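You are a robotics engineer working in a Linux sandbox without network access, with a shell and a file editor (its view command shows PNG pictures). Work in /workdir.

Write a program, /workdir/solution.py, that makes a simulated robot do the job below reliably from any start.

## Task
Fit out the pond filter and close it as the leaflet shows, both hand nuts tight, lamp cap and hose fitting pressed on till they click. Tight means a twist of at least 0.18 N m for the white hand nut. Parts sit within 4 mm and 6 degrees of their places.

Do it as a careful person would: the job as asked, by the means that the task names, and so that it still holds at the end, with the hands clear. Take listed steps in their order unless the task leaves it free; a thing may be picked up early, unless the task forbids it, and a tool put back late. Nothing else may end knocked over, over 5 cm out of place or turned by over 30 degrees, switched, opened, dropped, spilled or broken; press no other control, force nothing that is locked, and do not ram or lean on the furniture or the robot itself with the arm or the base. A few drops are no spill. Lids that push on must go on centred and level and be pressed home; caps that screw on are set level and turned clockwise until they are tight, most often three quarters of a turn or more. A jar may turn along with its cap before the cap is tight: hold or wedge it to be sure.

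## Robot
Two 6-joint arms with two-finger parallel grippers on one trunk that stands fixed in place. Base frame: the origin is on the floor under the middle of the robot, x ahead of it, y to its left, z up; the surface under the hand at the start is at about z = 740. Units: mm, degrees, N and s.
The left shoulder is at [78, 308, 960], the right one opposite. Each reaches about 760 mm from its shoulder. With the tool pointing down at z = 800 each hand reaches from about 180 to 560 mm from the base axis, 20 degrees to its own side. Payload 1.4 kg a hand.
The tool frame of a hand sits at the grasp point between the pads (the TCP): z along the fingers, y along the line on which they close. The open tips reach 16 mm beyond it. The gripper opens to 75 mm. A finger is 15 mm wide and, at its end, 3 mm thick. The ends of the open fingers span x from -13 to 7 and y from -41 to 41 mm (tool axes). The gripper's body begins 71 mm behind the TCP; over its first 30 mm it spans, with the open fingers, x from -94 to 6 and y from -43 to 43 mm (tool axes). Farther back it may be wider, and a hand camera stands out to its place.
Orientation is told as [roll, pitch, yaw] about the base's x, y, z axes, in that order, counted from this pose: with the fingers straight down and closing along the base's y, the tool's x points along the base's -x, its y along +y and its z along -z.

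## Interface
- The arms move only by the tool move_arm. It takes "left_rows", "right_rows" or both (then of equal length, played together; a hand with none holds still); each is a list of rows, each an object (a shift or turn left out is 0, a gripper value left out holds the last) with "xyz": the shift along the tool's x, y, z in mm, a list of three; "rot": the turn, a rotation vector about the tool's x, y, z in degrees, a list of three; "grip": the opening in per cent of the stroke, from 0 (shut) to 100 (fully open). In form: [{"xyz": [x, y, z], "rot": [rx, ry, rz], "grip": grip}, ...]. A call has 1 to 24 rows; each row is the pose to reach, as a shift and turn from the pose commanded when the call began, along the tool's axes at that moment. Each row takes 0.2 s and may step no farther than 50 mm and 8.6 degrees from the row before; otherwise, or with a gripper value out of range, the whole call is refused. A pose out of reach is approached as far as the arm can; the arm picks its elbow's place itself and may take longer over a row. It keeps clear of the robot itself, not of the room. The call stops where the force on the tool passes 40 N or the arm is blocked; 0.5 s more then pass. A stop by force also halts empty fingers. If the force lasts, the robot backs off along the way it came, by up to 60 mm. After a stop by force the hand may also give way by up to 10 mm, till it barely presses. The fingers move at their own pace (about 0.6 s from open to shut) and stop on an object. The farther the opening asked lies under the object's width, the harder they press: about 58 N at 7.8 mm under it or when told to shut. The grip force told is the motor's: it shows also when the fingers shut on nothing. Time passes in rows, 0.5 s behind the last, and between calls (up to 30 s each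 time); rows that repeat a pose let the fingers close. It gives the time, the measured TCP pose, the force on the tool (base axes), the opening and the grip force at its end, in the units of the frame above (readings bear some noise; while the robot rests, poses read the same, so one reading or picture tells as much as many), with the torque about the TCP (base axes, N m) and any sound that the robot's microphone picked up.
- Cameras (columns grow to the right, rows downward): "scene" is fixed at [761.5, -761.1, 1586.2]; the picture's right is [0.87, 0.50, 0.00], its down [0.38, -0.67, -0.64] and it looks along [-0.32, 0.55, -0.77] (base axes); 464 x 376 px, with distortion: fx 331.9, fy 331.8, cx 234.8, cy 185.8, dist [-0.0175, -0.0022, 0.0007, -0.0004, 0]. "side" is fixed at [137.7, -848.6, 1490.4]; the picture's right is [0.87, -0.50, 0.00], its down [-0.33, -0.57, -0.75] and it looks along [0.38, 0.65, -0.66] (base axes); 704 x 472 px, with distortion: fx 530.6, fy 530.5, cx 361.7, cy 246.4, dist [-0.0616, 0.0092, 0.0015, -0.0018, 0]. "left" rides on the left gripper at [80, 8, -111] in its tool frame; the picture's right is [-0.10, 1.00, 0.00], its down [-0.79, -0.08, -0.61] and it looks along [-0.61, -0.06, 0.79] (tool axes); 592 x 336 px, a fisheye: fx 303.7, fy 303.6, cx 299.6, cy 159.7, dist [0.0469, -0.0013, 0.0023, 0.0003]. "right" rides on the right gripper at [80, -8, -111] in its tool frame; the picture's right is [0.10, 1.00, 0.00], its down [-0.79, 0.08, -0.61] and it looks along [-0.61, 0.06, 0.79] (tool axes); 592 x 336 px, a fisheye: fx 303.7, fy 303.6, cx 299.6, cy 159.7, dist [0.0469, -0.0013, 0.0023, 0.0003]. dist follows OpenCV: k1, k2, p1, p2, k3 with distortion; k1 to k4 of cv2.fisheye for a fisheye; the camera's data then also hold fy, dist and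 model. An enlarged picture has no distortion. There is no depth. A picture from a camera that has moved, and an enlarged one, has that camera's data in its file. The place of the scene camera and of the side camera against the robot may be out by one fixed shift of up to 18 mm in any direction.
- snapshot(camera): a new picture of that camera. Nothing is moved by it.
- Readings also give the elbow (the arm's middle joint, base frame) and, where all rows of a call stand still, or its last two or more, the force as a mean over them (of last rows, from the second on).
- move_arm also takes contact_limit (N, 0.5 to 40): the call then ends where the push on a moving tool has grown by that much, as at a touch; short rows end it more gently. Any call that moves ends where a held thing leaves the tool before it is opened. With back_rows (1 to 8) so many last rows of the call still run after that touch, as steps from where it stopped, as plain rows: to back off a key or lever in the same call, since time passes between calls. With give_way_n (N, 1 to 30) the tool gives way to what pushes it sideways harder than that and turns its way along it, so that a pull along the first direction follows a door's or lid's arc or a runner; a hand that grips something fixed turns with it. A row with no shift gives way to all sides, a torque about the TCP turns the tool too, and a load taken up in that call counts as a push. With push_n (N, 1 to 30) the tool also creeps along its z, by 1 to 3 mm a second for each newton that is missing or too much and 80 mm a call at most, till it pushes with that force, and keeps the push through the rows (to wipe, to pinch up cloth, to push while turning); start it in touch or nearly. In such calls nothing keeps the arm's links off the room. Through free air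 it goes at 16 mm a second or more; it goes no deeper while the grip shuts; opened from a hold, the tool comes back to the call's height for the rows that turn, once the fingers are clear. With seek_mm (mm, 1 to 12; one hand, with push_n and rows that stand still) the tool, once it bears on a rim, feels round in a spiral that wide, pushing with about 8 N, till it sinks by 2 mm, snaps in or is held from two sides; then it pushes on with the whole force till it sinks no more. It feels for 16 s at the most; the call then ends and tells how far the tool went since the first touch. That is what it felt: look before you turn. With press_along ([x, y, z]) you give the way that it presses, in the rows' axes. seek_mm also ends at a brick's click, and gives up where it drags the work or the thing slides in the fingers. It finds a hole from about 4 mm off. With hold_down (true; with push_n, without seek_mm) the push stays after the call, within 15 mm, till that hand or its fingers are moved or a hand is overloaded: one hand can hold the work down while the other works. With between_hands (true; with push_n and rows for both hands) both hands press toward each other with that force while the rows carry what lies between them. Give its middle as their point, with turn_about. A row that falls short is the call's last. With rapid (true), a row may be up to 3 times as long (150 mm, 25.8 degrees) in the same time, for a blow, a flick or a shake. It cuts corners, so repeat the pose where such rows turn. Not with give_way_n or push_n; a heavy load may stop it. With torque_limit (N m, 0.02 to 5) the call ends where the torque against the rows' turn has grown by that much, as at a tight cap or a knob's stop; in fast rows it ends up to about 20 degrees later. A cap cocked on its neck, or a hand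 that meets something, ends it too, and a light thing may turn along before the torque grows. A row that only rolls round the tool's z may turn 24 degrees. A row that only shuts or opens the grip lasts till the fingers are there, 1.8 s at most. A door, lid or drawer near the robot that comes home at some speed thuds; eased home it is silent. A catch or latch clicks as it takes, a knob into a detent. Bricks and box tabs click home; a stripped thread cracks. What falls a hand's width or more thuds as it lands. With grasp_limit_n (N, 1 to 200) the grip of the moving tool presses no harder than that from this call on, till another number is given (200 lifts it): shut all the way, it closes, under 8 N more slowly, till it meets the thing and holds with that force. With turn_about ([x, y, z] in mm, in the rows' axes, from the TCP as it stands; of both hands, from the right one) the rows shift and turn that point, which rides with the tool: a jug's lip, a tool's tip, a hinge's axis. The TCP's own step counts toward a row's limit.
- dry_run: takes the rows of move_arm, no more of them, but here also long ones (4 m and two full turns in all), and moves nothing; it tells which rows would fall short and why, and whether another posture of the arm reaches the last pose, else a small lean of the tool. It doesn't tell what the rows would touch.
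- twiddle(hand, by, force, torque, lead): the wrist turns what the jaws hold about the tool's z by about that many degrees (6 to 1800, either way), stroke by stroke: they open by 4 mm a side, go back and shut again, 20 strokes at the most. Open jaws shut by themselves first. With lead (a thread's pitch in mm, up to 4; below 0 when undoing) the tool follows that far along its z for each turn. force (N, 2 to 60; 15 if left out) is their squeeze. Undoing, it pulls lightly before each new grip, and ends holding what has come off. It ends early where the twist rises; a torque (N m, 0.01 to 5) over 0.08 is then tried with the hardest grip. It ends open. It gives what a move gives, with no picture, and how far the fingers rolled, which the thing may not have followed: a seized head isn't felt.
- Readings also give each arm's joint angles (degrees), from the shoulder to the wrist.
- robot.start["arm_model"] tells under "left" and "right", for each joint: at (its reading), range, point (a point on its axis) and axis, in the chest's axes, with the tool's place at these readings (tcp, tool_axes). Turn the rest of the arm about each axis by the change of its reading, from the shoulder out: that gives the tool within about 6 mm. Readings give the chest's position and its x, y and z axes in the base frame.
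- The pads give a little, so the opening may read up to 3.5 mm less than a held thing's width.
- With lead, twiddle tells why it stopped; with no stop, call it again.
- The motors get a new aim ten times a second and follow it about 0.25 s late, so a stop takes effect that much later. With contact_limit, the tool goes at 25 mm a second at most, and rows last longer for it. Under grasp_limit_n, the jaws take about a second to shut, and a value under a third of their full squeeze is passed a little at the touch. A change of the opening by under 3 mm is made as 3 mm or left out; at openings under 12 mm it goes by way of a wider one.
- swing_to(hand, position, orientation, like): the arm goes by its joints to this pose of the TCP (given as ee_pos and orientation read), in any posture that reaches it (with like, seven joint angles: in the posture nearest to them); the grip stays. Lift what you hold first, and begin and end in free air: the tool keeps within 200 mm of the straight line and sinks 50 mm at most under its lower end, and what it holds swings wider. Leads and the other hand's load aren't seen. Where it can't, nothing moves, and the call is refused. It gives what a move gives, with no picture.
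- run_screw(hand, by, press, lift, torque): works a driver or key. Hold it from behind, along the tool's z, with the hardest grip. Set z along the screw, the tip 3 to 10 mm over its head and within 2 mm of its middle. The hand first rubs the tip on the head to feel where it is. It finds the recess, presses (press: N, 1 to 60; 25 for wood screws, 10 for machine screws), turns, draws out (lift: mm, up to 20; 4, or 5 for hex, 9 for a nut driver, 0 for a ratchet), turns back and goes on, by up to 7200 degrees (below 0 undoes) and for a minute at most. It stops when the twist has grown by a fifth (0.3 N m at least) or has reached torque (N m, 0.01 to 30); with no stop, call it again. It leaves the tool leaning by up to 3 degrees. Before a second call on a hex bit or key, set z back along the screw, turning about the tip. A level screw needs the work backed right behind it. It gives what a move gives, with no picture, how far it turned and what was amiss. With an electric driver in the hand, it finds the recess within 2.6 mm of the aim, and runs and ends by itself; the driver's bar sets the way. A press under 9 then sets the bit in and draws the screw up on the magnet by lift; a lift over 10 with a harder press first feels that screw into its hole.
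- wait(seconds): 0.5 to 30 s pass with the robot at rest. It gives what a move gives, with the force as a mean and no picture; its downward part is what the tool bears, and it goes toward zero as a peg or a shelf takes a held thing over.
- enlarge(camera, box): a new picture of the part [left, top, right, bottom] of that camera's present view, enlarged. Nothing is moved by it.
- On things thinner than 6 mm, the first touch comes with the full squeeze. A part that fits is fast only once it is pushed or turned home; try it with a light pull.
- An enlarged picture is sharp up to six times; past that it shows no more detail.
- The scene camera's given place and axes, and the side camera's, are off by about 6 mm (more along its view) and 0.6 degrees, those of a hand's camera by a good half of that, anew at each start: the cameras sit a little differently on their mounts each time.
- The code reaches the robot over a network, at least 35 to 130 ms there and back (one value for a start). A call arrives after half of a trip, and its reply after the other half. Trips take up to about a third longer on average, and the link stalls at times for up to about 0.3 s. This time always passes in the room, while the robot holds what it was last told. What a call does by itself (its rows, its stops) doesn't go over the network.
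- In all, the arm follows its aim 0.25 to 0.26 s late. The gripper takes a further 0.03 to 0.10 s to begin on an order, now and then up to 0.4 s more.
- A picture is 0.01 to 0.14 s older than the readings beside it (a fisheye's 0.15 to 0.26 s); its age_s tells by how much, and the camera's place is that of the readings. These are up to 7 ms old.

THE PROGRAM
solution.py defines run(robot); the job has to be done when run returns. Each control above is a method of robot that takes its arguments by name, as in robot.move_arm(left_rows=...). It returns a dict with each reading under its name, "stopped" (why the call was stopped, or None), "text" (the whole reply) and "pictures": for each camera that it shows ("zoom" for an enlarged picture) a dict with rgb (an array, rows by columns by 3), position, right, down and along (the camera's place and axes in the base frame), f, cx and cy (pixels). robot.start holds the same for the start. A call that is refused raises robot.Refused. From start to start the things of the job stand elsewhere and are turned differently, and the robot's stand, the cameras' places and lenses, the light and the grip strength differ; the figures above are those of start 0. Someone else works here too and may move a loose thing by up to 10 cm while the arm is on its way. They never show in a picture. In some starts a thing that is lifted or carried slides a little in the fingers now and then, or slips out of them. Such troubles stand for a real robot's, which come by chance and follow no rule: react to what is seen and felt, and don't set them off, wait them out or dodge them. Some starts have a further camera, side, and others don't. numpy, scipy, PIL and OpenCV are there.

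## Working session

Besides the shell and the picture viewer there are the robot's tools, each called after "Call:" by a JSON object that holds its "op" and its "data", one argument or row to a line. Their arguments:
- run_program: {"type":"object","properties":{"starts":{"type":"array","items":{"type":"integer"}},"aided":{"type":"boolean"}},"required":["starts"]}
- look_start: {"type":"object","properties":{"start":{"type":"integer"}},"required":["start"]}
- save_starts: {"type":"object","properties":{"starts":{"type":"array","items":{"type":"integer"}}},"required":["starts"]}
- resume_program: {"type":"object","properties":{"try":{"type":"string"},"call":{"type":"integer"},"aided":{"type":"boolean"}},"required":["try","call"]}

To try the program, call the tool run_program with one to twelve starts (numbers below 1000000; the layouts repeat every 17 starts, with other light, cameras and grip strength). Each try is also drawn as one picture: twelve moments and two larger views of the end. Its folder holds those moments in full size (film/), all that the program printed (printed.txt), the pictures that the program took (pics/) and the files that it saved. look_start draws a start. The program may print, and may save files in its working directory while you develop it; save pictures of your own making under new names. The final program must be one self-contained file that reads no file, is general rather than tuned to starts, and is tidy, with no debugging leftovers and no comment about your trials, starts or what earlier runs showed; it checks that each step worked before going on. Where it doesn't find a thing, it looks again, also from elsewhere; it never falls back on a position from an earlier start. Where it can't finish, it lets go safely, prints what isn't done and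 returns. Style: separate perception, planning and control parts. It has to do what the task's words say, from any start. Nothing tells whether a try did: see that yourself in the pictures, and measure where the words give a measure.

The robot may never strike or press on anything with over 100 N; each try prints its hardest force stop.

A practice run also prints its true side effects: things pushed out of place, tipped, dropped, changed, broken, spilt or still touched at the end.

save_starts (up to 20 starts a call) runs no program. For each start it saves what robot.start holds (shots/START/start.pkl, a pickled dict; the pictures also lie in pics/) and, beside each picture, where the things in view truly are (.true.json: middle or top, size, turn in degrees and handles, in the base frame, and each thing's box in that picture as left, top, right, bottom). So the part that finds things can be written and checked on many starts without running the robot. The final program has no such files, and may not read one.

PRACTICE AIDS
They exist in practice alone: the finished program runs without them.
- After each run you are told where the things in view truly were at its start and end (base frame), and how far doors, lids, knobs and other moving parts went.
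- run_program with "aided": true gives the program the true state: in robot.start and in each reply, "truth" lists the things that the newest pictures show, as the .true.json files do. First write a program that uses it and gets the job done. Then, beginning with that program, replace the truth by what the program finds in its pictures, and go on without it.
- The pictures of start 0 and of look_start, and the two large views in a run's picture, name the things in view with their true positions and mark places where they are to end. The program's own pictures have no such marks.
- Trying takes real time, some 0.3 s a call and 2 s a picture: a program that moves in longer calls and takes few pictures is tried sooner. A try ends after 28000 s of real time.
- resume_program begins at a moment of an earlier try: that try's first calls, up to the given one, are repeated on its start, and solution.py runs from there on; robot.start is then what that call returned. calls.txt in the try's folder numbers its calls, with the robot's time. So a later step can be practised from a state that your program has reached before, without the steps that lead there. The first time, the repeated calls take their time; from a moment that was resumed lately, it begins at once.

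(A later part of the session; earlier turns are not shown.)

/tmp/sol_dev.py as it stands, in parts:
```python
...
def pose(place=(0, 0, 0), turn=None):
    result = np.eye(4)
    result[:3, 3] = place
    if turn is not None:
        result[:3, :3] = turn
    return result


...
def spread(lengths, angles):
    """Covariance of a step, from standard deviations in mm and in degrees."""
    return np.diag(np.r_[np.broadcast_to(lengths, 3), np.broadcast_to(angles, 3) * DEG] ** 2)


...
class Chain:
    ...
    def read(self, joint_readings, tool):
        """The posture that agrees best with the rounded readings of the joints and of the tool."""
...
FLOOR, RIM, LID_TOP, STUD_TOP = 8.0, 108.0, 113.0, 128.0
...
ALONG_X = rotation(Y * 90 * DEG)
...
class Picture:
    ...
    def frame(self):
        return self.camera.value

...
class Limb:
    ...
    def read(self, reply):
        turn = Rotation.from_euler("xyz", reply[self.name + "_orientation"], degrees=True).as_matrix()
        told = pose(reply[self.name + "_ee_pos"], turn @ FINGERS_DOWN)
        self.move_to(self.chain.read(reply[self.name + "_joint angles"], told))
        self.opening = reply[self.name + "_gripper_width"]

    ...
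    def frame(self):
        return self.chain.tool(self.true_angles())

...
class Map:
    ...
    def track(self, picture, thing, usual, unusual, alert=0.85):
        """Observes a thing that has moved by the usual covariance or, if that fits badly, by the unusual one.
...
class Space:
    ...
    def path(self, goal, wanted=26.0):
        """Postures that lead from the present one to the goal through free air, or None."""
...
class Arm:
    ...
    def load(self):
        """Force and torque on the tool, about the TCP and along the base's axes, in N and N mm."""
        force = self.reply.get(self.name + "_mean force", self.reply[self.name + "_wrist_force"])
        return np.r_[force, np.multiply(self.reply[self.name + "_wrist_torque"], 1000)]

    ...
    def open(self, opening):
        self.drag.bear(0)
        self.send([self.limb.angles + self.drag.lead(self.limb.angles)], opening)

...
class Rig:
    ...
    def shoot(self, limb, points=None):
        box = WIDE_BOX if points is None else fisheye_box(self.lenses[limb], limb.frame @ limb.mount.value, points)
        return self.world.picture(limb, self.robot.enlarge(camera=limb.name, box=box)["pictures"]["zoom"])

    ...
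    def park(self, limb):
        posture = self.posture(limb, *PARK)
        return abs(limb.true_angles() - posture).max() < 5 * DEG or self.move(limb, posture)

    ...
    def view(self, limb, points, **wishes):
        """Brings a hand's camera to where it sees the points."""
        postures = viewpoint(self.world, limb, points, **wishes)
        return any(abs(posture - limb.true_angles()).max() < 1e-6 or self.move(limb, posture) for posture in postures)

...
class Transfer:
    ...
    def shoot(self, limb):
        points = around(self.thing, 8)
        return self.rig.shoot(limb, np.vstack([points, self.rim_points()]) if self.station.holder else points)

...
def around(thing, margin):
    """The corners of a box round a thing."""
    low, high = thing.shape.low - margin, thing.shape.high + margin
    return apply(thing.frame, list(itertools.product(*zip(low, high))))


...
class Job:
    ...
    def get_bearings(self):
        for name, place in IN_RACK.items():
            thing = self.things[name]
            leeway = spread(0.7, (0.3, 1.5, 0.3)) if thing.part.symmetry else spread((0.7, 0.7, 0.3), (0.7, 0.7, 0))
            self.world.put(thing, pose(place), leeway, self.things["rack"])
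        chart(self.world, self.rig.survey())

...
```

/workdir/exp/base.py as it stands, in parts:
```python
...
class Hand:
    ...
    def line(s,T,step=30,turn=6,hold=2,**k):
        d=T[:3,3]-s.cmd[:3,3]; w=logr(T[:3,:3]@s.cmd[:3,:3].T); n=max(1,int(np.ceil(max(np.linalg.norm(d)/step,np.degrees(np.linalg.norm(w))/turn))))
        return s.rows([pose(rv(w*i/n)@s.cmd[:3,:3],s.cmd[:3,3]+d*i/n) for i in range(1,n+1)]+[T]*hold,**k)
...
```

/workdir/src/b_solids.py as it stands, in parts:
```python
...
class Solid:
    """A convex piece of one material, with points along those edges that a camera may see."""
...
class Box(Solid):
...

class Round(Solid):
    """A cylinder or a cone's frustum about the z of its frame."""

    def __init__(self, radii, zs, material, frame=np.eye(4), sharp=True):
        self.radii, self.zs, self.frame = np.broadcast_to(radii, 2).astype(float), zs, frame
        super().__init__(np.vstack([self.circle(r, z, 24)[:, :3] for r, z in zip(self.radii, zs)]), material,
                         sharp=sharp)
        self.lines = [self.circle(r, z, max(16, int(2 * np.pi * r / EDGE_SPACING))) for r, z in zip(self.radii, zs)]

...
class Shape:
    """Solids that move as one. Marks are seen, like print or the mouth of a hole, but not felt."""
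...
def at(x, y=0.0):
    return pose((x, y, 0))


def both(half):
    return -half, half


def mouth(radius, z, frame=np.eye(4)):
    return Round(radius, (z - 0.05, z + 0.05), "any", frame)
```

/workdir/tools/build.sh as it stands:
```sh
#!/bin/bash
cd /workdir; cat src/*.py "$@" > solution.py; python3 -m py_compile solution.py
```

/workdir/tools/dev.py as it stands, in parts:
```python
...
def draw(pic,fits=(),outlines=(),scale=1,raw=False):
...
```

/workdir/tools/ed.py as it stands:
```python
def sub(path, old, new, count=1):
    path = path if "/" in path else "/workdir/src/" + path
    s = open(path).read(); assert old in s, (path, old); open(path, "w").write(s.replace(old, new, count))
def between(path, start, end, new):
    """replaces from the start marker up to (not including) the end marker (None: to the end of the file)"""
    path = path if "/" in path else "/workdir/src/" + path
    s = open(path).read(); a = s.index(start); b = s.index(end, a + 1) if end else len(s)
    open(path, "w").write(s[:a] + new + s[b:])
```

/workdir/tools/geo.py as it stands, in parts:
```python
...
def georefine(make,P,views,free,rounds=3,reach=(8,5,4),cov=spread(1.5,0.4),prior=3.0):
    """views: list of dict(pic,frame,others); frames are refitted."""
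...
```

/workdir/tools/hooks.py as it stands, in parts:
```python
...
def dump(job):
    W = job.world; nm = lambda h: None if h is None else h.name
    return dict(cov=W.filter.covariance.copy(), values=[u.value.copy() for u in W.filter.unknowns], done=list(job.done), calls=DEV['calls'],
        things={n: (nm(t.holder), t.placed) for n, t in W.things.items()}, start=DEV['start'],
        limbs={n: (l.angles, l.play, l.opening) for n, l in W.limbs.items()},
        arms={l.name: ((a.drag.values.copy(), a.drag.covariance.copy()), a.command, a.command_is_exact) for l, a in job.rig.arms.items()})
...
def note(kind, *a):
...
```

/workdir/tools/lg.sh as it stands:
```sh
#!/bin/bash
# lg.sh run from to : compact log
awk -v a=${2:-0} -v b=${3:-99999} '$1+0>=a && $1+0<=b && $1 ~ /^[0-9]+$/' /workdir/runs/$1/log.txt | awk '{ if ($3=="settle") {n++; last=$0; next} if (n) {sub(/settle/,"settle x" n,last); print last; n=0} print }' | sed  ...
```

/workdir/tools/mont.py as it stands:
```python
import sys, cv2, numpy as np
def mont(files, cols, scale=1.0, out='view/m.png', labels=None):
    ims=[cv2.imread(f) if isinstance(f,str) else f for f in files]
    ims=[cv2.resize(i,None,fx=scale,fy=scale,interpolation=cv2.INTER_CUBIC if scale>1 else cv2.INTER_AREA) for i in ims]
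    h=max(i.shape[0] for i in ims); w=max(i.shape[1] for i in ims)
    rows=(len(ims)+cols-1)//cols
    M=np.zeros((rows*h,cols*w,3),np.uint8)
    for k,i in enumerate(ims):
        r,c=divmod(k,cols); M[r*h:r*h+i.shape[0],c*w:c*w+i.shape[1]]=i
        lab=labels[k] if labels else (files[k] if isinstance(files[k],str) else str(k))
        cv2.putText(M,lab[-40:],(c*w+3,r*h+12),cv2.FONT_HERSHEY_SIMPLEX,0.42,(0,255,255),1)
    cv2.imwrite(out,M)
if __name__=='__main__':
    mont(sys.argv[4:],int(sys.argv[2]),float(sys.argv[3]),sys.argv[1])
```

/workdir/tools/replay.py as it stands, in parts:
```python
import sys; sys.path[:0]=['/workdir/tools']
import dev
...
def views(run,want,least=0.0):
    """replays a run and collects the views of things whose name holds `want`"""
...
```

View /workdir/view/m.png

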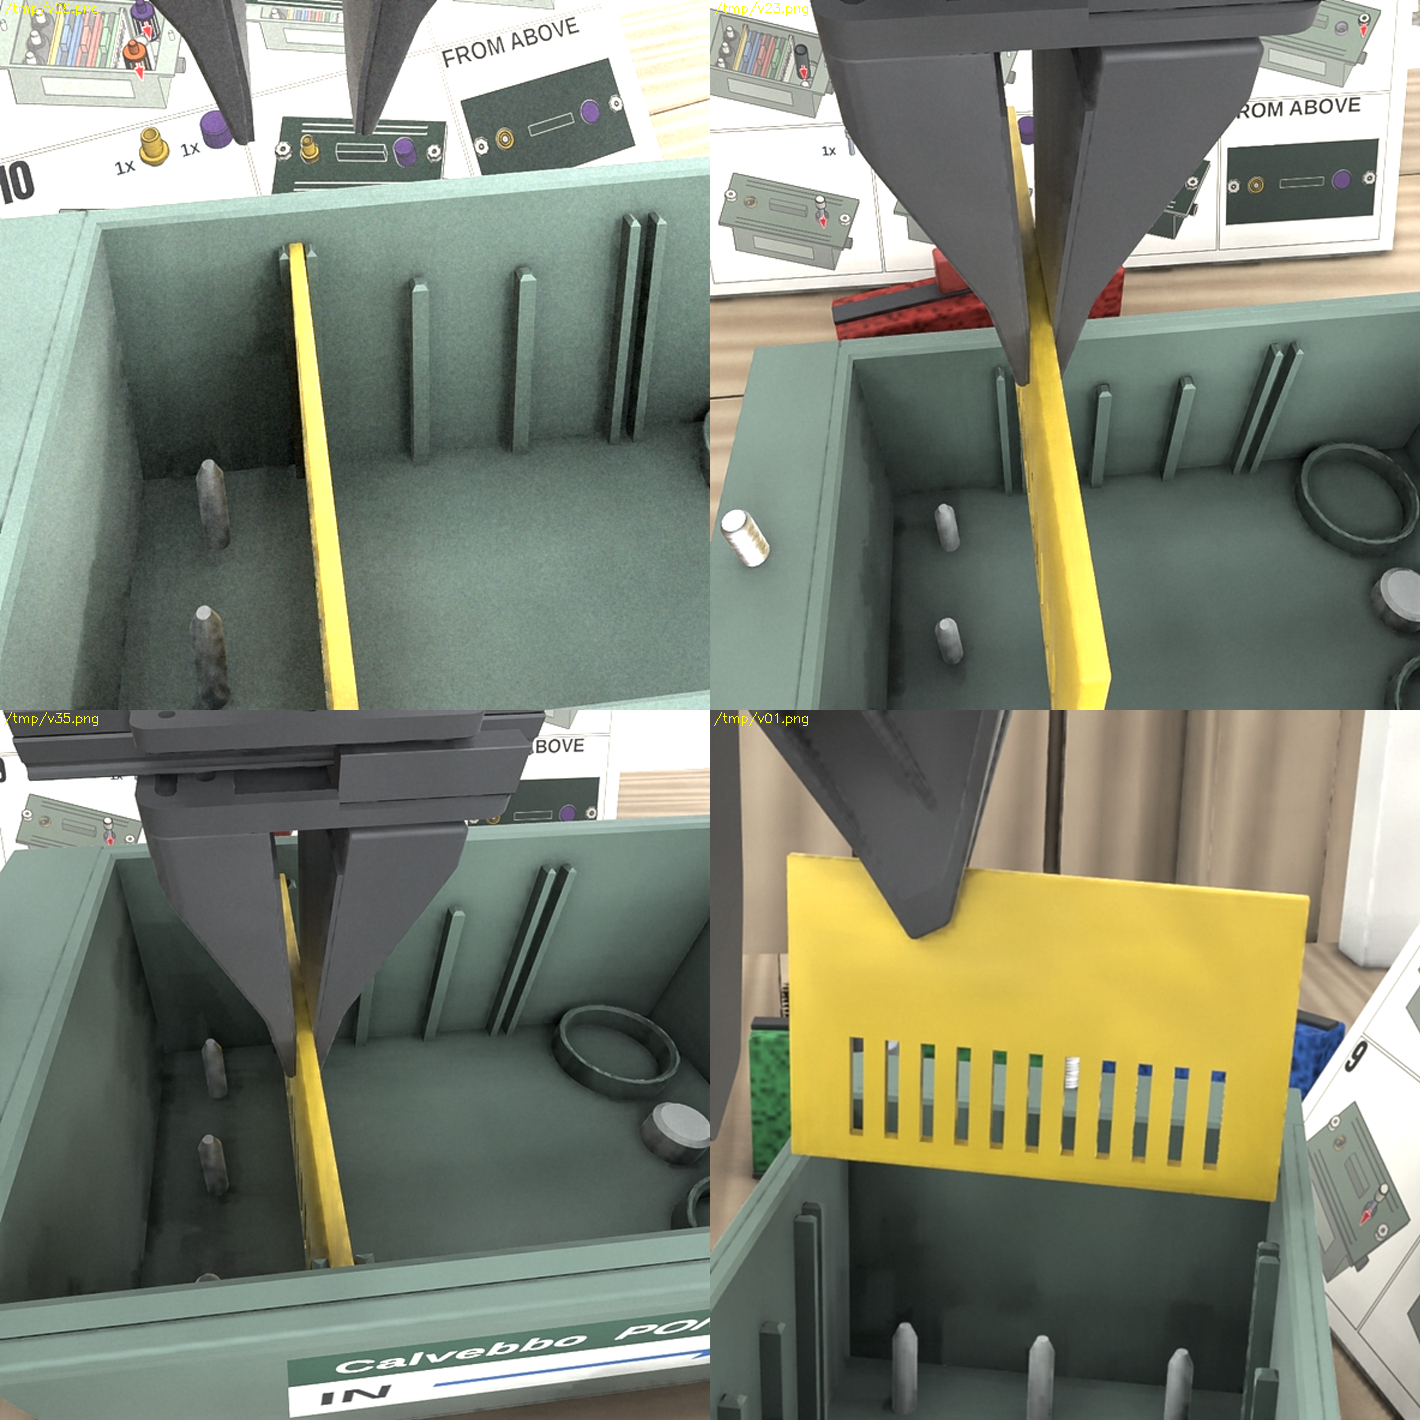

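```bash
cd /workdir; cat > exp/s1.py <<'EOF'
job.get_bearings(); note('begin', job, 'photos')
rng = np.random.default_rng(0); W = job.world
for name, count in (('tank', 12), ('lid', 5)):
    thing = job.things[name]
    for limb in W.limbs.values():
        if name == 'lid' and limb.name == 'left': continue
        for k in range(count):
            corners = around(thing, 0)
            if job.rig.view(limb, corners, hidden=[thing], unlike=[rng.normal(size=3) * (1, 1, 0.5), thing.frame[:3, 3] - (limb.frame @ limb.mount.value)[:3, 3]], distance=rng.uniform(230, 330)):
                W.track(job.rig.shoot(limb, corners), thing, spread(0.1, 0.02), None)
                middle = corners[rng.integers(8)] * 0.5 + corners.mean(0) * 0.5
                W.track(job.rig.shoot(limb, middle + (corners - corners.mean(0)) * 0.4), thing, spread(0.01, 0.002), None)
        job.rig.park(limb)
EOF
echo '{"script":"/workdir/exp/s1.py"}' > dev.json; tools/build.sh tools/hooks.py
```

```text
(no output)
```

Call:
{"op": "run_program", "data": {
  "starts": [1,8]
}}

```text
start 1: the program ran to its end; ended at 287 s after 135 calls; force stops 0; side effects: none; picture: runs/015_start1/film.png
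truly, at the start (base frame, mm): filter tank middle [472.0, -8.0, 804.0], turned -80.0 degrees; yellow divider middle [238.0, 18.0, 792.0], turned 15.0 degrees; white divider middle [280.0, 29.0, 792.0], turned 15.0 degrees; grey standpipe middle [301.0, 144.0, 784.0], turned -103.0 degrees; orange cartridge middle [624.0, 225.0, 786.0], turned -105.0 degrees; purple cartridge middle [568.0, 427.0, 786.0], turned -147.0 degrees; blue filter pad middle [444.0, 459.0, 787.0], turned -19.0 degrees; red filter pad middle [499.0, 234.0, 787.0], turned -91.0 degrees; green filter pad middle [248.0, 355.0, 787.0], turned -164.0 degrees; black filter brush middle [570.0, 304.0, 786.0], turned -131.0 degrees; black filter brush middle [387.0, 222.0, 786.0], turned -32.0 degrees; black filter brush middle [284.0, 225.0, 786.0], turned 27.0 degrees; green filter lid middle [479.0, -291.0, 755.0], turned -1.0 degrees; ultraviolet lamp middle [286.0, -83.0, 801.0], turned -75.0 degrees; white hand nut middle [275.0, -427.0, 749.0], turned 146.0 degrees; white hand nut middle [374.0, -419.0, 749.0], turned -166.0 degrees
truly, at the end (base frame, mm): filter tank middle [472.0, -8.0, 804.0], turned -80.0 degrees; yellow divider middle [238.0, 18.0, 792.0], turned 15.0 degrees; white divider middle [280.0, 29.0, 792.0], turned 15.0 degrees; grey standpipe middle [301.0, 144.0, 784.0], turned -103.0 degrees; orange cartridge middle [624.0, 225.0, 786.0], turned -105.0 degrees; purple cartridge middle [568.0, 427.0, 786.0], turned -147.0 degrees; blue filter pad middle [444.0, 459.0, 787.0], turned -19.0 degrees; red filter pad middle [499.0, 234.0, 787.0], turned -91.0 degrees; green filter pad middle [248.0, 355.0, 787.0], turned -164.0 degrees; black filter brush middle [570.0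, 304.0, 786.0], turned -131.0 degrees; black filter brush middle [387.0, 222.0, 786.0], turned -32.0 degrees; black filter brush middle [284.0, 225.0, 786.0], turned 27.0 degrees; green filter lid middle [479.0, -291.0, 755.0], turned -1.0 degrees; ultraviolet lamp middle [286.0, -83.0, 801.0], turned -75.0 degrees; white hand nut middle [275.0, -427.0, 749.0], turned 146.0 degrees; white hand nut middle [374.0, -419.0, 749.0], turned -166.0 degrees
done 0 calls 135 cpu 37

start 8: the program ran to its end; ended at 269 s after 130 calls; force stops 0; side effects: none; picture: runs/015_start8/film.png
truly, at the start (base frame, mm): filter tank middle [523.0, 46.0, 804.0], turned 93.0 degrees; yellow divider middle [305.0, 106.0, 792.0], turned -23.0 degrees; white divider middle [345.0, 89.0, 792.0], turned -23.0 degrees; grey standpipe middle [362.0, 379.0, 784.0], turned -32.0 degrees; orange cartridge middle [446.0, 320.0, 786.0], turned -163.0 degrees; purple cartridge middle [364.0, 258.0, 786.0], turned 41.0 degrees; blue filter pad middle [549.0, 368.0, 787.0], turned 173.0 degrees; red filter pad middle [305.0, 435.0, 787.0], turned -86.0 degrees; green filter pad middle [612.0, 245.0, 787.0], turned -98.0 degrees; black filter brush middle [424.0, 464.0, 786.0], turned -51.0 degrees; black filter brush middle [623.0, 369.0, 786.0], turned -175.0 degrees; black filter brush middle [687.0, 426.0, 786.0], turned 156.0 degrees; green filter lid middle [401.0, -300.0, 755.0], turned 2.0 degrees; ultraviolet lamp middle [282.0, -4.0, 801.0], turned -113.0 degrees; white hand nut middle [469.0, -159.0, 749.0], turned 16.0 degrees; white hand nut middle [619.0, -419.0, 749.0], turned -166.0 degrees
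truly, at the end (base frame, mm): filter tank middle [523.0, 46.0, 804.0], turned 93.0 degrees; yellow divider middle [305.0, 106.0, 792.0], turned -23.0 degrees; white divider middle [345.0, 89.0, 792.0], turned -23.0 degrees; grey standpipe middle [362.0, 379.0, 784.0], turned -32.0 degrees; orange cartridge middle [446.0, 320.0, 786.0], turned -163.0 degrees; purple cartridge middle [364.0, 258.0, 786.0], turned 41.0 degrees; blue filter pad middle [549.0, 368.0, 787.0], turned 173.0 degrees; red filter pad middle [305.0, 435.0, 787.0], turned -86.0 degrees; green filter pad middle [612.0, 245.0, 787.0], turned -98.0 degrees; black filter brush middle [424.0, 464.0, 786.0], turned -51.0 degrees; black filter brush middle [623.0, 369.0, 786.0], turned -175.0 degrees; black filter brush middle [687.0, 426.0, 786.0], turned 156.0 degrees; green filter lid middle [401.0, -300.0, 755.0], turned 2.0 degrees; ultraviolet lamp middle [282.0, -4.0, 801.0], turned -113.0 degrees; white hand nut middle [469.0, -159.0, 749.0], turned 16.0 degrees; white hand nut middle [619.0, -419.0, 749.0], turned -166.0 degrees
done 0 calls 130 cpu 38
```

```bash
cd /workdir; tools/lg.sh 015_start1 0 400 150 | cut -d' ' -f2,5- | head -60; cd runs; python ../tools/mont.py ../view/m.png 4 0.6 $(ls 015_start1/ov/*.jpg | sed -n '1~4p' | head -12)
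```

```text
24 BEGIN photos cpu 21
27 l tank sup 0.90 mer 0.90 n 684 [ 0.8 -0.1 0.4] [-0.5 -0.3 0.2]
28 l tank sup 0.76 mer 0.76 n 630 [ 0.1 -0.3 -0.2] [-0.3 0.1 -0.1]
31 l tank sup 0.93 mer 0.93 n 316 [ 2.9 -1.6 -0.2] [-0.4 -0.2 0.1]
32 l tank sup 0.68 mer 0.68 n 206 [0.2 0.1 0. ] [-0.1 -0. -0. ]
35 l tank sup 0.89 mer 0.89 n 688 [1.5 1.5 2.1] [ 0.1 -0.4 0.1]
36 l tank sup 0.79 mer 0.79 n 669 [-0.1 -0.1 -0. ] [-0.1 -0. 0. ]
39 l tank sup 0.78 mer 0.78 n 681 [2.6 1.8 0.2] [-0. -0.1 -0. ]
40 l tank sup 0.71 mer 0.71 n 599 [-0.1 0.1 -0.2] [-0. 0.1 0. ]
42 l tank sup 0.88 mer 0.88 n 652 [ 3.3 -0. 1. ] [ 0. -0.5 0. ]
43 l tank sup 0.79 mer 0.79 n 591 [ 0.1 -0.1 0. ] [-0. -0. -0.]
46 l tank sup 0.83 mer 0.83 n 473 [ 0.1 0.1 -0.1] [-0.1 0.1 0.2]
47 l tank sup 0.66 mer 0.66 n 358 [ 0.3 0.2 -0.4] [-0. 0. -0.]
50 l tank sup 0.89 mer 0.89 n 687 [-0.8 0.7 -1.6] [-0.1 0.1 0.1]
51 l tank sup 0.38 mer 0.38 n 672 [ 0.6 -0. -0.1] [-0.1 -0. 0.1]
54 l tank sup 0.95 mer 0.95 n 316 [ 1.5 -1.3 0.4] [-0.2 -0.2 0. ]
55 l tank sup 0.85 mer 0.85 n 322 [-0. 0.2 -0.3] [-0. 0. 0.]
58 l tank sup 0.89 mer 0.89 n 684 [0.4 0.7 1.9] [ 0. -0.3 0.1]
59 l tank sup 0.79 mer 0.79 n 687 [-0.2 -0.1 0.1] [-0.1 -0. 0. ]
62 l tank sup 0.95 mer 0.95 n 318 [ 1.1 -1.1 0. ] [-0.2 -0.2 0. ]
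63 l tank sup 0.61 mer 0.61 n 142 [ 0.4 0.3 -0.3] [-0.1 -0.1 -0. ]
65 l tank sup 0.87 mer 0.87 n 657 [ 1.4 -0.6 1.4] [-0.1 -0.3 0.1]
66 l tank sup 0.68 mer 0.68 n 537 [ 0.1 -0.2 -0.1] [-0.2 -0.1 -0. ]
68 l tank sup 0.95 mer 0.95 n 314 [ 0.7 0.2 -0.3] [-0.1 -0.1 -0. ]
69 l tank sup 0.71 mer 0.71 n 208 [ 0.3 0.2 -0.1] [ 0. -0. 0.]
73 r tank sup 0.80 mer 0.80 n 756 [-2.4 -0.7 0.4] [ 0.1 0.6 -0.2]
74 r tank sup 0.76 mer 0.76 n 726 [-0.4 -0. 0.1] [0.1 0. 0. ]
77 r tank sup 0.97 mer 0.97 n 363 [-3.6 -1.5 -1.1] [-0.1 0.4 0.2]
78 r tank sup 0.75 mer 0.75 n 423 [ 0.1 0.1 -0.2] [ 0.1 -0. 0.1]
81 r tank sup 0.92 mer 0.92 n 617 [-2.8 0.8 1. ] [0.2 0.3 0.1]
82 r tank sup 0.63 mer 0.63 n 340 [-0.1 -0.1 -0.1] [-0.1 0.1 0. ]
85 r tank sup 0.95 mer 0.95 n 635 [-2. -2.2 -0.6] [-0.1 0. 0.3]
86 r tank sup 0.90 mer 0.90 n 489 [-0.1 0. 0. ] [ 0. 0. -0.]
89 r tank sup 0.91 mer 0.91 n 619 [-2.1 1.3 1.1] [0.3 0.2 0.1]
90 r tank sup 0.74 mer 0.74 n 685 [-0.1 -0. 0.3] [ 0. -0. 0.1]
93 r tank sup 0.95 mer 0.95 n 641 [-1.6 -1.8 -0.6] [-0.1 -0. 0.2]
94 r tank sup 0.90 mer 0.90 n 485 [-0.1 -0. 0. ] [-0. 0. -0.]
97 r tank sup 0.93 mer 0.93 n 615 [-0.9 1. 0.9] [ 0.2 0.2 -0. ]
98 r tank sup 0.72 mer 0.72 n 299 [-0.1 0.5 -0.4] [-0. -0. -0.]
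101 r tank sup 0.89 mer 0.89 n 387 [-1.2 -2.3 -1. ] [-0.2 0.2 -0.1]
102 r tank sup 0.40 mer 0.40 n 356 [ 0.1 -0.1 -0. ] [-0.1 0.1 -0. ]
105 r tank sup 0.96 mer 0.96 n 626 [-1.6 0.5 0.5] [0.1 0.2 0.1]
106 r tank sup 0.72 mer 0.72 n 362 [ 0.1 -0. 0.3] [-0.1 0.1 0.1]
109 r tank sup 0.90 mer 0.90 n 385 [-1.1 -1.8 -1.2] [-0.2 0.1 -0. ]
110 r tank sup 0.70 mer 0.70 n 355 [-0.4 0.9 0.7] [ 0.1 0.2 -0.1]
113 r tank sup 0.93 mer 0.93 n 622 [-1.1 1.1 0.8] [0.2 0.1 0. ]
114 r tank sup 0.84 mer 0.84 n 415 [0. 0.1 0.5] [0.1 0. 0.1]
117 r tank sup 0.94 mer 0.94 n 635 [-0.7 -1.4 -0.6] [-0.2 -0.1 0.2]
118 r tank sup 0.84 mer 0.84 n 448 [-0.2 -0. -0. ] [-0.1 0. 0. ]
121 r lid sup 0.95 mer 0.95 n 575 [-0.9 -0.6 -0.7] [ 0.1 0.1 -0.2]
122 r lid sup 0.97 mer 0.97 n 405 [ 0.2 0.1 -0.1] [ 0. -0. 0.]
124 r lid sup 0.97 mer 0.97 n 631 [ 0.7 -1.8 1. ] [-0.1 -0.2 -0.2]
125 r lid sup 0.89 mer 0.89 n 494 [0.2 0. 0. ] [-0.1 -0. -0. ]
127 r lid sup 0.99 mer 0.99 n 613 [-1.1 -1.2 -0.7] [-0.1 0.3 -0.2]
128 r lid sup 0.99 mer 0.99 n 541 [-0. 0.2 -0.1] [-0.1 0. 0. ]
130 r lid sup 0.97 mer 0.97 n 625 [ 0.3 -1. 0.3] [ 0. -0.1 -0.2]
131 r lid sup 0.88 mer 0.88 n 476 [ 0.1 0.2 -0. ] [-0. -0. -0.1]
133 r lid sup 0.98 mer 0.98 n 619 [-1.4 -0.9 -0.6] [-0.1 0.2 -0.1]
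134 r lid sup 0.99 mer 0.99 n 548 [-0.1 0.1 -0. ] [-0.1 0. 0. ]
```

View /workdir/view/m.png

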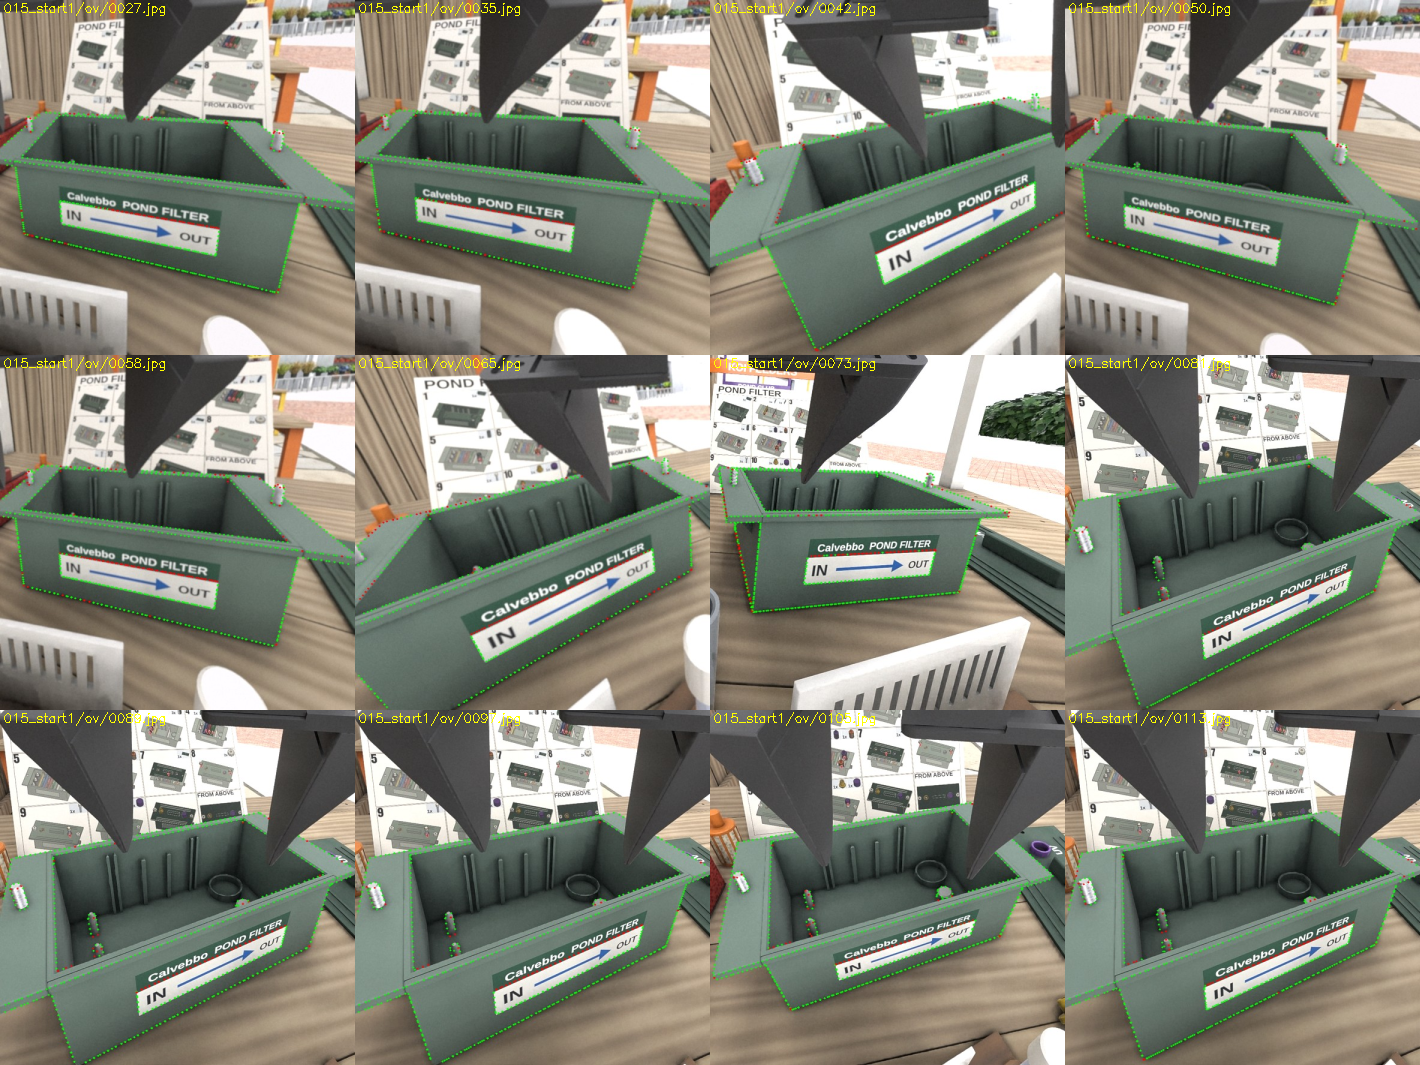

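```bash
cd /workdir; cat > /tmp/e.py <<'EOF'
import sys; sys.path.insert(0,'/workdir/tools')
from ed import *
sub('b_solids.py','class Round(Solid):','''class Bevelled(Box):
    """A box with rounded edges, of which only the outline can be seen."""

    def __init__(self, xs, ys, zs, material, bevel):
        self.low, self.high = np.sort(np.array([xs, ys, zs], float)).T
        boxes = [np.array(list(itertools.product(*zip(self.low + inset, self.high - inset))))
                 for inset in bevel * (1 - np.eye(3))]
        lines = [pair for box, axis in zip(boxes, np.eye(3)) for pair in itertools.combinations(box, 2)
                 if (pair[0] != pair[1]).sum() == 1 and (pair[0] - pair[1]) @ axis == 0]
        Solid.__init__(self, np.vstack(boxes), material, lines)
        self.faces = [abs(self.normals @ np.mean(line, axis=0) - self.offsets) < 1e-2 for line in lines]

    def edges(self, eye):
        facing = self.normals @ eye > self.offsets
        return [line for line, faces in zip(self.lines, self.faces) if len(set(facing[faces])) > 1]


class Round(Solid):''')
EOF
python /tmp/e.py; cat > exp/t16.py <<'EOF'
import sys; sys.path[:0]=['/workdir/tools']
from replay import *
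from geo import georefine
import os
def cached(want,runs,least):
    f='/tmp/views_%s.pkl'%want
    V=sum((views(r,want,least) for r in runs),[])
    return V
def make(P):
    g=lambda k:P[k]
    solids=[Box(both(g('ox')),both(g('oy')),(g('z0'),FLOOR),'tank'),Round(g('spr'),(125,g('spx')),'black',pose((0,0,g('spz')),ALONG_X))]
    marks=[Box((g('lx0'),g('lx1')),(-g('oy')-.1,-g('oy')),(g('lz0'),g('lz1')),'label'),Box((g('lx0'),g('lx1')),(-g('oy')-.1,-g('oy')),(g('lz1'),g('lz2')),'any'),
           Round(g('gr'),(FLOOR,g('gz')),'grey',at(g('gx'))),Round((g('gr'),g('gr2')),(g('gz'),g('gz2')),'grey',at(g('gx')))]
    for y in (-g('py'),0,g('py')):
        marks+=[Round(g('pr'),(FLOOR,g('pz')),'grey',at(g('px'),y)),Round((g('pr'),g('pr2')),(g('pz'),g('pz2')),'grey',at(g('px'),y))]
    for s in (-1,1):
        solids+=[Box(both(g('ox')),(g('iy')*s,g('oy')*s),(g('z0'),RIM),'tank'),Box((g('ix')*s,g('ox')*s),both(g('oy')),(g('z0'),RIM),'tank'),
                 Bevelled(both(g('fx')),(72*s,g('fy')*s),(g('fz'),g('top')),'tank',g('bev')),Bevelled((122*s,g('fx')*s),both(g('fy')),(g('fz'),g('top')),'tank',g('bev')),
                 Round(g('sr'),(RIM,g('sz')),'steel',at(142*s))]
        marks+=[Box((x+k*g('dg'),x+k*g('dg2')),(g('dy')*s,72*s),(FLOOR,g('dz')),'tank') for x in (g('d0'),g('d1')) for k in (-1,1)]
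        marks+=[Box((x-g('rw'),x+g('rw')),(g('ry')*s,72*s),(FLOOR,g('rz')),'tank') for x in (g('r0'),g('r1'))]
        marks+=[Round(g('cr'),(FLOOR,g('cz')),'tank',at(g('cx'),g('cy')*s)),mouth(g('ci'),g('cz'),at(g('cx'),g('cy')*s))]
    return Shape(solids,marks)
P=dict(ox=125,oy=75,z0=5,spr=13.4,spx=151,spz=31,lx0=-75,lx1=75,lz0=32,lz1=62,lz2=78,gr=10.4,gz=19,gx=84,gr2=9,gz2=21,py=45,pr=4.1,pz=33,px=-95,pr2=2,pz2=38,
  iy=70,ix=120,fx=156,fy=79.3,fz=102.2,top=108,bev=1.2,sr=3.85,sz=128,dg=2.5,dg2=5.5,dy=64,dz=95,d0=-63.7,d1=41.2,rw=2.3,ry=64,rz=79,r0=-28,r1=5,cr=24,cz=20,cx=84,cy=45,ci=21.5)
if __name__=='__main__':
    V=cached('tank',['015_start1','015_start8'],0.6); V+=[v for v in cached('tank',['014_start0','014_start5'],0.79)][::2]
    print(len(V))
    P=georefine(make,P,V,list(P),reach=(6,5,4),prior=1.5)
    pickle.dump(P,open('/tmp/tankP.pkl','wb'))
    pickle.dump([(v['run'],v['call'],v['frame'],v['pic'].frame,v['support']) for v in V],open('/tmp/tankV.pkl','wb'))
    for i,v in enumerate(V): cv2.imwrite('/tmp/v%03d.png'%i,draw(v['pic'],[v['fit']])[::-1,::-1])
    print([round(v['support'],2) for v in V])
EOF
time python exp/t16.py
```

```text
58
58 views, support 0.91 ox=125.36(0.04) oy=75.14(0.04) z0=5.09(0.07) spr=13.62(0.08) spx=151.36(0.17) spz=31.11(0.13) lx0=-75.25(0.06) lx1=75.48(0.08) lz0=31.59(0.06) lz1=61.77(0.04) lz2=75.60(0.05) gr=10.56(0.04) gz=21.09(0.08) gx=84.33(0.08) gr2=10.59(0.05) gz2=21.09(0.09) py=45.09(0.06) pr=4.07(0.03) pz=34.39(0.20) px=-95.14(0.05) pr2=1.84(0.06) pz2=40.38(0.11) iy=70.09(0.03) ix=120.06(0.04) fx=155.97(0.07) fy=78.96(0.05) fz=102.34(0.06) top=109.30(0.05) bev=0.12(0.09) sr=4.01(0.02) sz=127.61(0.06) dg=2.36(0.03) dg2=5.65(0.03) dy=64.17(0.03) dz=96.05(0.05) d0=-64.06(0.05) d1=41.15(0.05) rw=2.62(0.03) ry=64.17(0.03)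 rz=79.98(0.05) r0=-28.00(0.05) r1=5.05(0.05) cr=23.82(0.03) cz=19.70(0.05) cx=84.25(0.06) cy=45.11(0.03) ci=21.47(0.02)
[0.9, 0.9, 0.88, 0.86, 0.91, 0.89, 0.87, 0.87, 0.9, 0.89, 0.85, 0.88, 0.9, 0.88, 0.89, 0.9, 0.89, 0.89, 0.87, 0.89, 0.89, 0.88, 0.86, 0.86, 0.86, 0.97, 0.95, 0.94, 0.92, 0.95, 0.95, 0.95, 0.92, 0.96, 0.95, 0.95, 0.95, 0.94, 0.94, 0.85, 0.96, 0.94, 0.92, 0.95, 0.9, 0.96, 0.96, 0.96, 0.92, 0.92, 0.95, 0.92, 0.93, 0.94, 0.93, 0.94, 0.95, 0.9]
real	1m31.213s
user	1m29.483s
sys	0m0.795s
```

```bash
cd /workdir; python - <<'EOF'
import pickle
V=pickle.load(open('/tmp/tankV.pkl','rb')); print([(i,v[0][-1],v[1]) for i,v in enumerate(V)])
EOF
python tools/mont.py view/m.png 2 1.2 /tmp/v001.png /tmp/v026.png /tmp/v049.png /tmp/v030.png
```

```text
[(0, '1', 27), (1, '1', 28), (2, '1', 31), (3, '1', 32), (4, '1', 35), (5, '1', 36), (6, '1', 39), (7, '1', 40), (8, '1', 42), (9, '1', 43), (10, '1', 46), (11, '1', 47), (12, '1', 50), (13, '1', 54), (14, '1', 55), (15, '1', 58), (16, '1', 59), (17, '1', 62), (18, '1', 63), (19, '1', 65), (20, '1', 66), (21, '1', 68), (22, '1', 69), (23, '1', 73), (24, '1', 74), (25, '1', 77), (26, '1', 78), (27, '1', 81), (28, '1', 82), (29, '1', 85), (30, '1', 86), (31, '1', 89), (32, '1', 90), (33, '1', 93), (34, '1', 94), (35, '1', 97), (36, '1', 98), (37, '1', 101), (38, '1', 105), (39, '1', 106), (40, '1', 109), (41, '1', 113), (42, '1', 114), (43, '1', 117), (44, '1', 118), (45, '0', 37), (46, '0', 40), (47, '0', 49), (48, '0', 60), (49, '0', 65), (50, '0', 82), (51, '0', 87), (52, '0', 97), (53, '0', 106), (54, '5', 37), (55, '5', 41), (56, '5', 50), (57, '5', 76)]
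```

View /workdir/view/m.png

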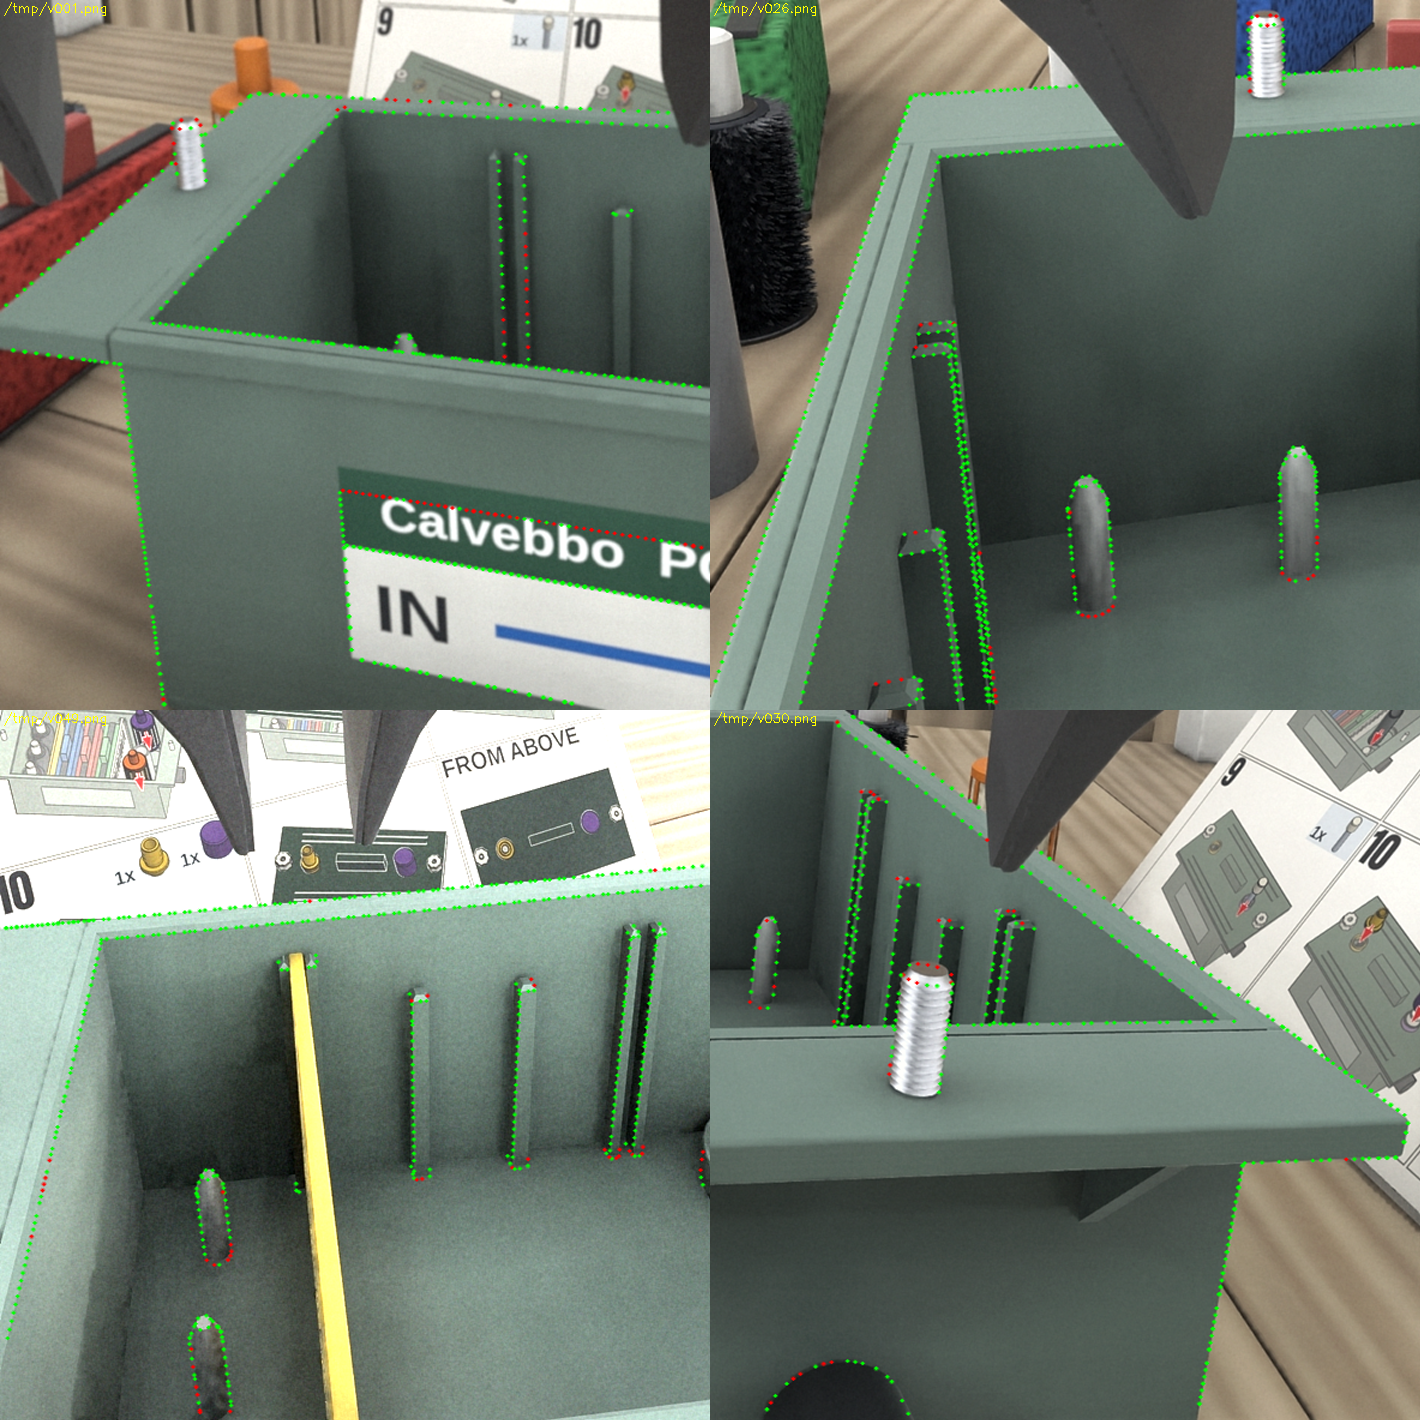

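```bash
cd /workdir; cat > /tmp/e.py <<'EOF'
import sys; sys.path.insert(0,'/workdir/tools')
from ed import *
between('b_solids.py','class Bevelled(Box):','class Round(Solid):','''class Blunt(Box):
    """A box with softened edges, of which only the outline can be seen."""

    def edges(self, eye):
        facing = self.normals @ eye > self.offsets
        return [line for line in self.lines if facing[abs(self.normals @ line[0, :3] - self.offsets) < 1e-2].sum() == 1]


''')
s=open('/workdir/exp/t16.py').read()
s=s.replace("Bevelled(","Blunt(").replace(",g('bev'))",")").replace("bev=1.2,","").replace("lz2=78","lz2=82").replace("top=108","top=109.5").replace("gz=19,","gz=21,").replace(",Round((g('gr'),g('gr2')),(g('gz'),g('gz2')),'grey',at(g('gx')))","").replace("gr2=9,gz2=21,","").replace("pz=33","pz=34.4").replace("pz2=38","pz2=40.4").replace("dz=95","dz=96").replace("rz=79","rz=80")
s=s.replace("(g('sr'),(RIM,g('sz'))","(g('sr'),(g('top'),g('sz'))").replace("at(142*s)","at(g('sx')*s)").replace("sr=3.85","sx=142,sr=4").replace("RIM","108")
open('/workdir/exp/t16.py','w').write(s)
EOF
python /tmp/e.py; time python exp/t16.py
```

```text
58
58 views, support 0.94 ox=126.46(0.05) oy=75.88(0.04) z0=4.30(0.07) spr=13.74(0.08) spx=152.71(0.24) spz=30.58(0.24) lx0=-75.91(0.06) lx1=76.08(0.08) lz0=31.14(0.07) lz1=61.63(0.05) lz2=81.75(0.05) gr=10.63(0.05) gz=20.39(0.10) gx=85.15(0.10) py=45.52(0.06) pr=4.10(0.03) pz=33.90(0.18) px=-96.05(0.05) pr2=1.86(0.06) pz2=39.70(0.11) iy=70.81(0.03) ix=121.27(0.04) fx=157.47(0.07) fy=79.76(0.04) fz=102.70(0.05) top=109.20(0.03) sx=143.60(0.06) sr=4.01(0.02) sz=127.94(0.06) dg=2.38(0.03) dg2=5.69(0.03) dy=64.78(0.03) dz=96.02(0.05) d0=-64.69(0.05) d1=41.55(0.05) rw=2.63(0.03) ry=64.79(0.03) rz=79.79(0.06) r0=-28.27(0.05) r1=5.11(0.05) cr=24.14(0.03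) cz=19.14(0.05) cx=84.88(0.06) cy=45.49(0.03) ci=21.65(0.02)
[0.92, 0.97, 0.89, 0.87, 0.92, 0.92, 0.85, 0.89, 0.95, 0.94, 0.84, 0.89, 0.93, 0.88, 0.91, 0.92, 0.9, 0.89, 0.89, 0.94, 0.98, 0.87, 0.88, 0.9, 0.91, 0.97, 0.95, 0.97, 0.97, 0.95, 0.96, 0.98, 0.98, 0.96, 0.97, 0.97, 0.96, 0.96, 0.97, 0.96, 0.95, 0.98, 0.95, 0.95, 0.91, 0.97, 0.96, 0.97, 0.99, 0.94, 0.95, 0.92, 0.93, 0.94, 0.93, 0.96, 0.94, 0.96]
real	1m28.966s
user	1m27.355s
sys	0m0.712s
```

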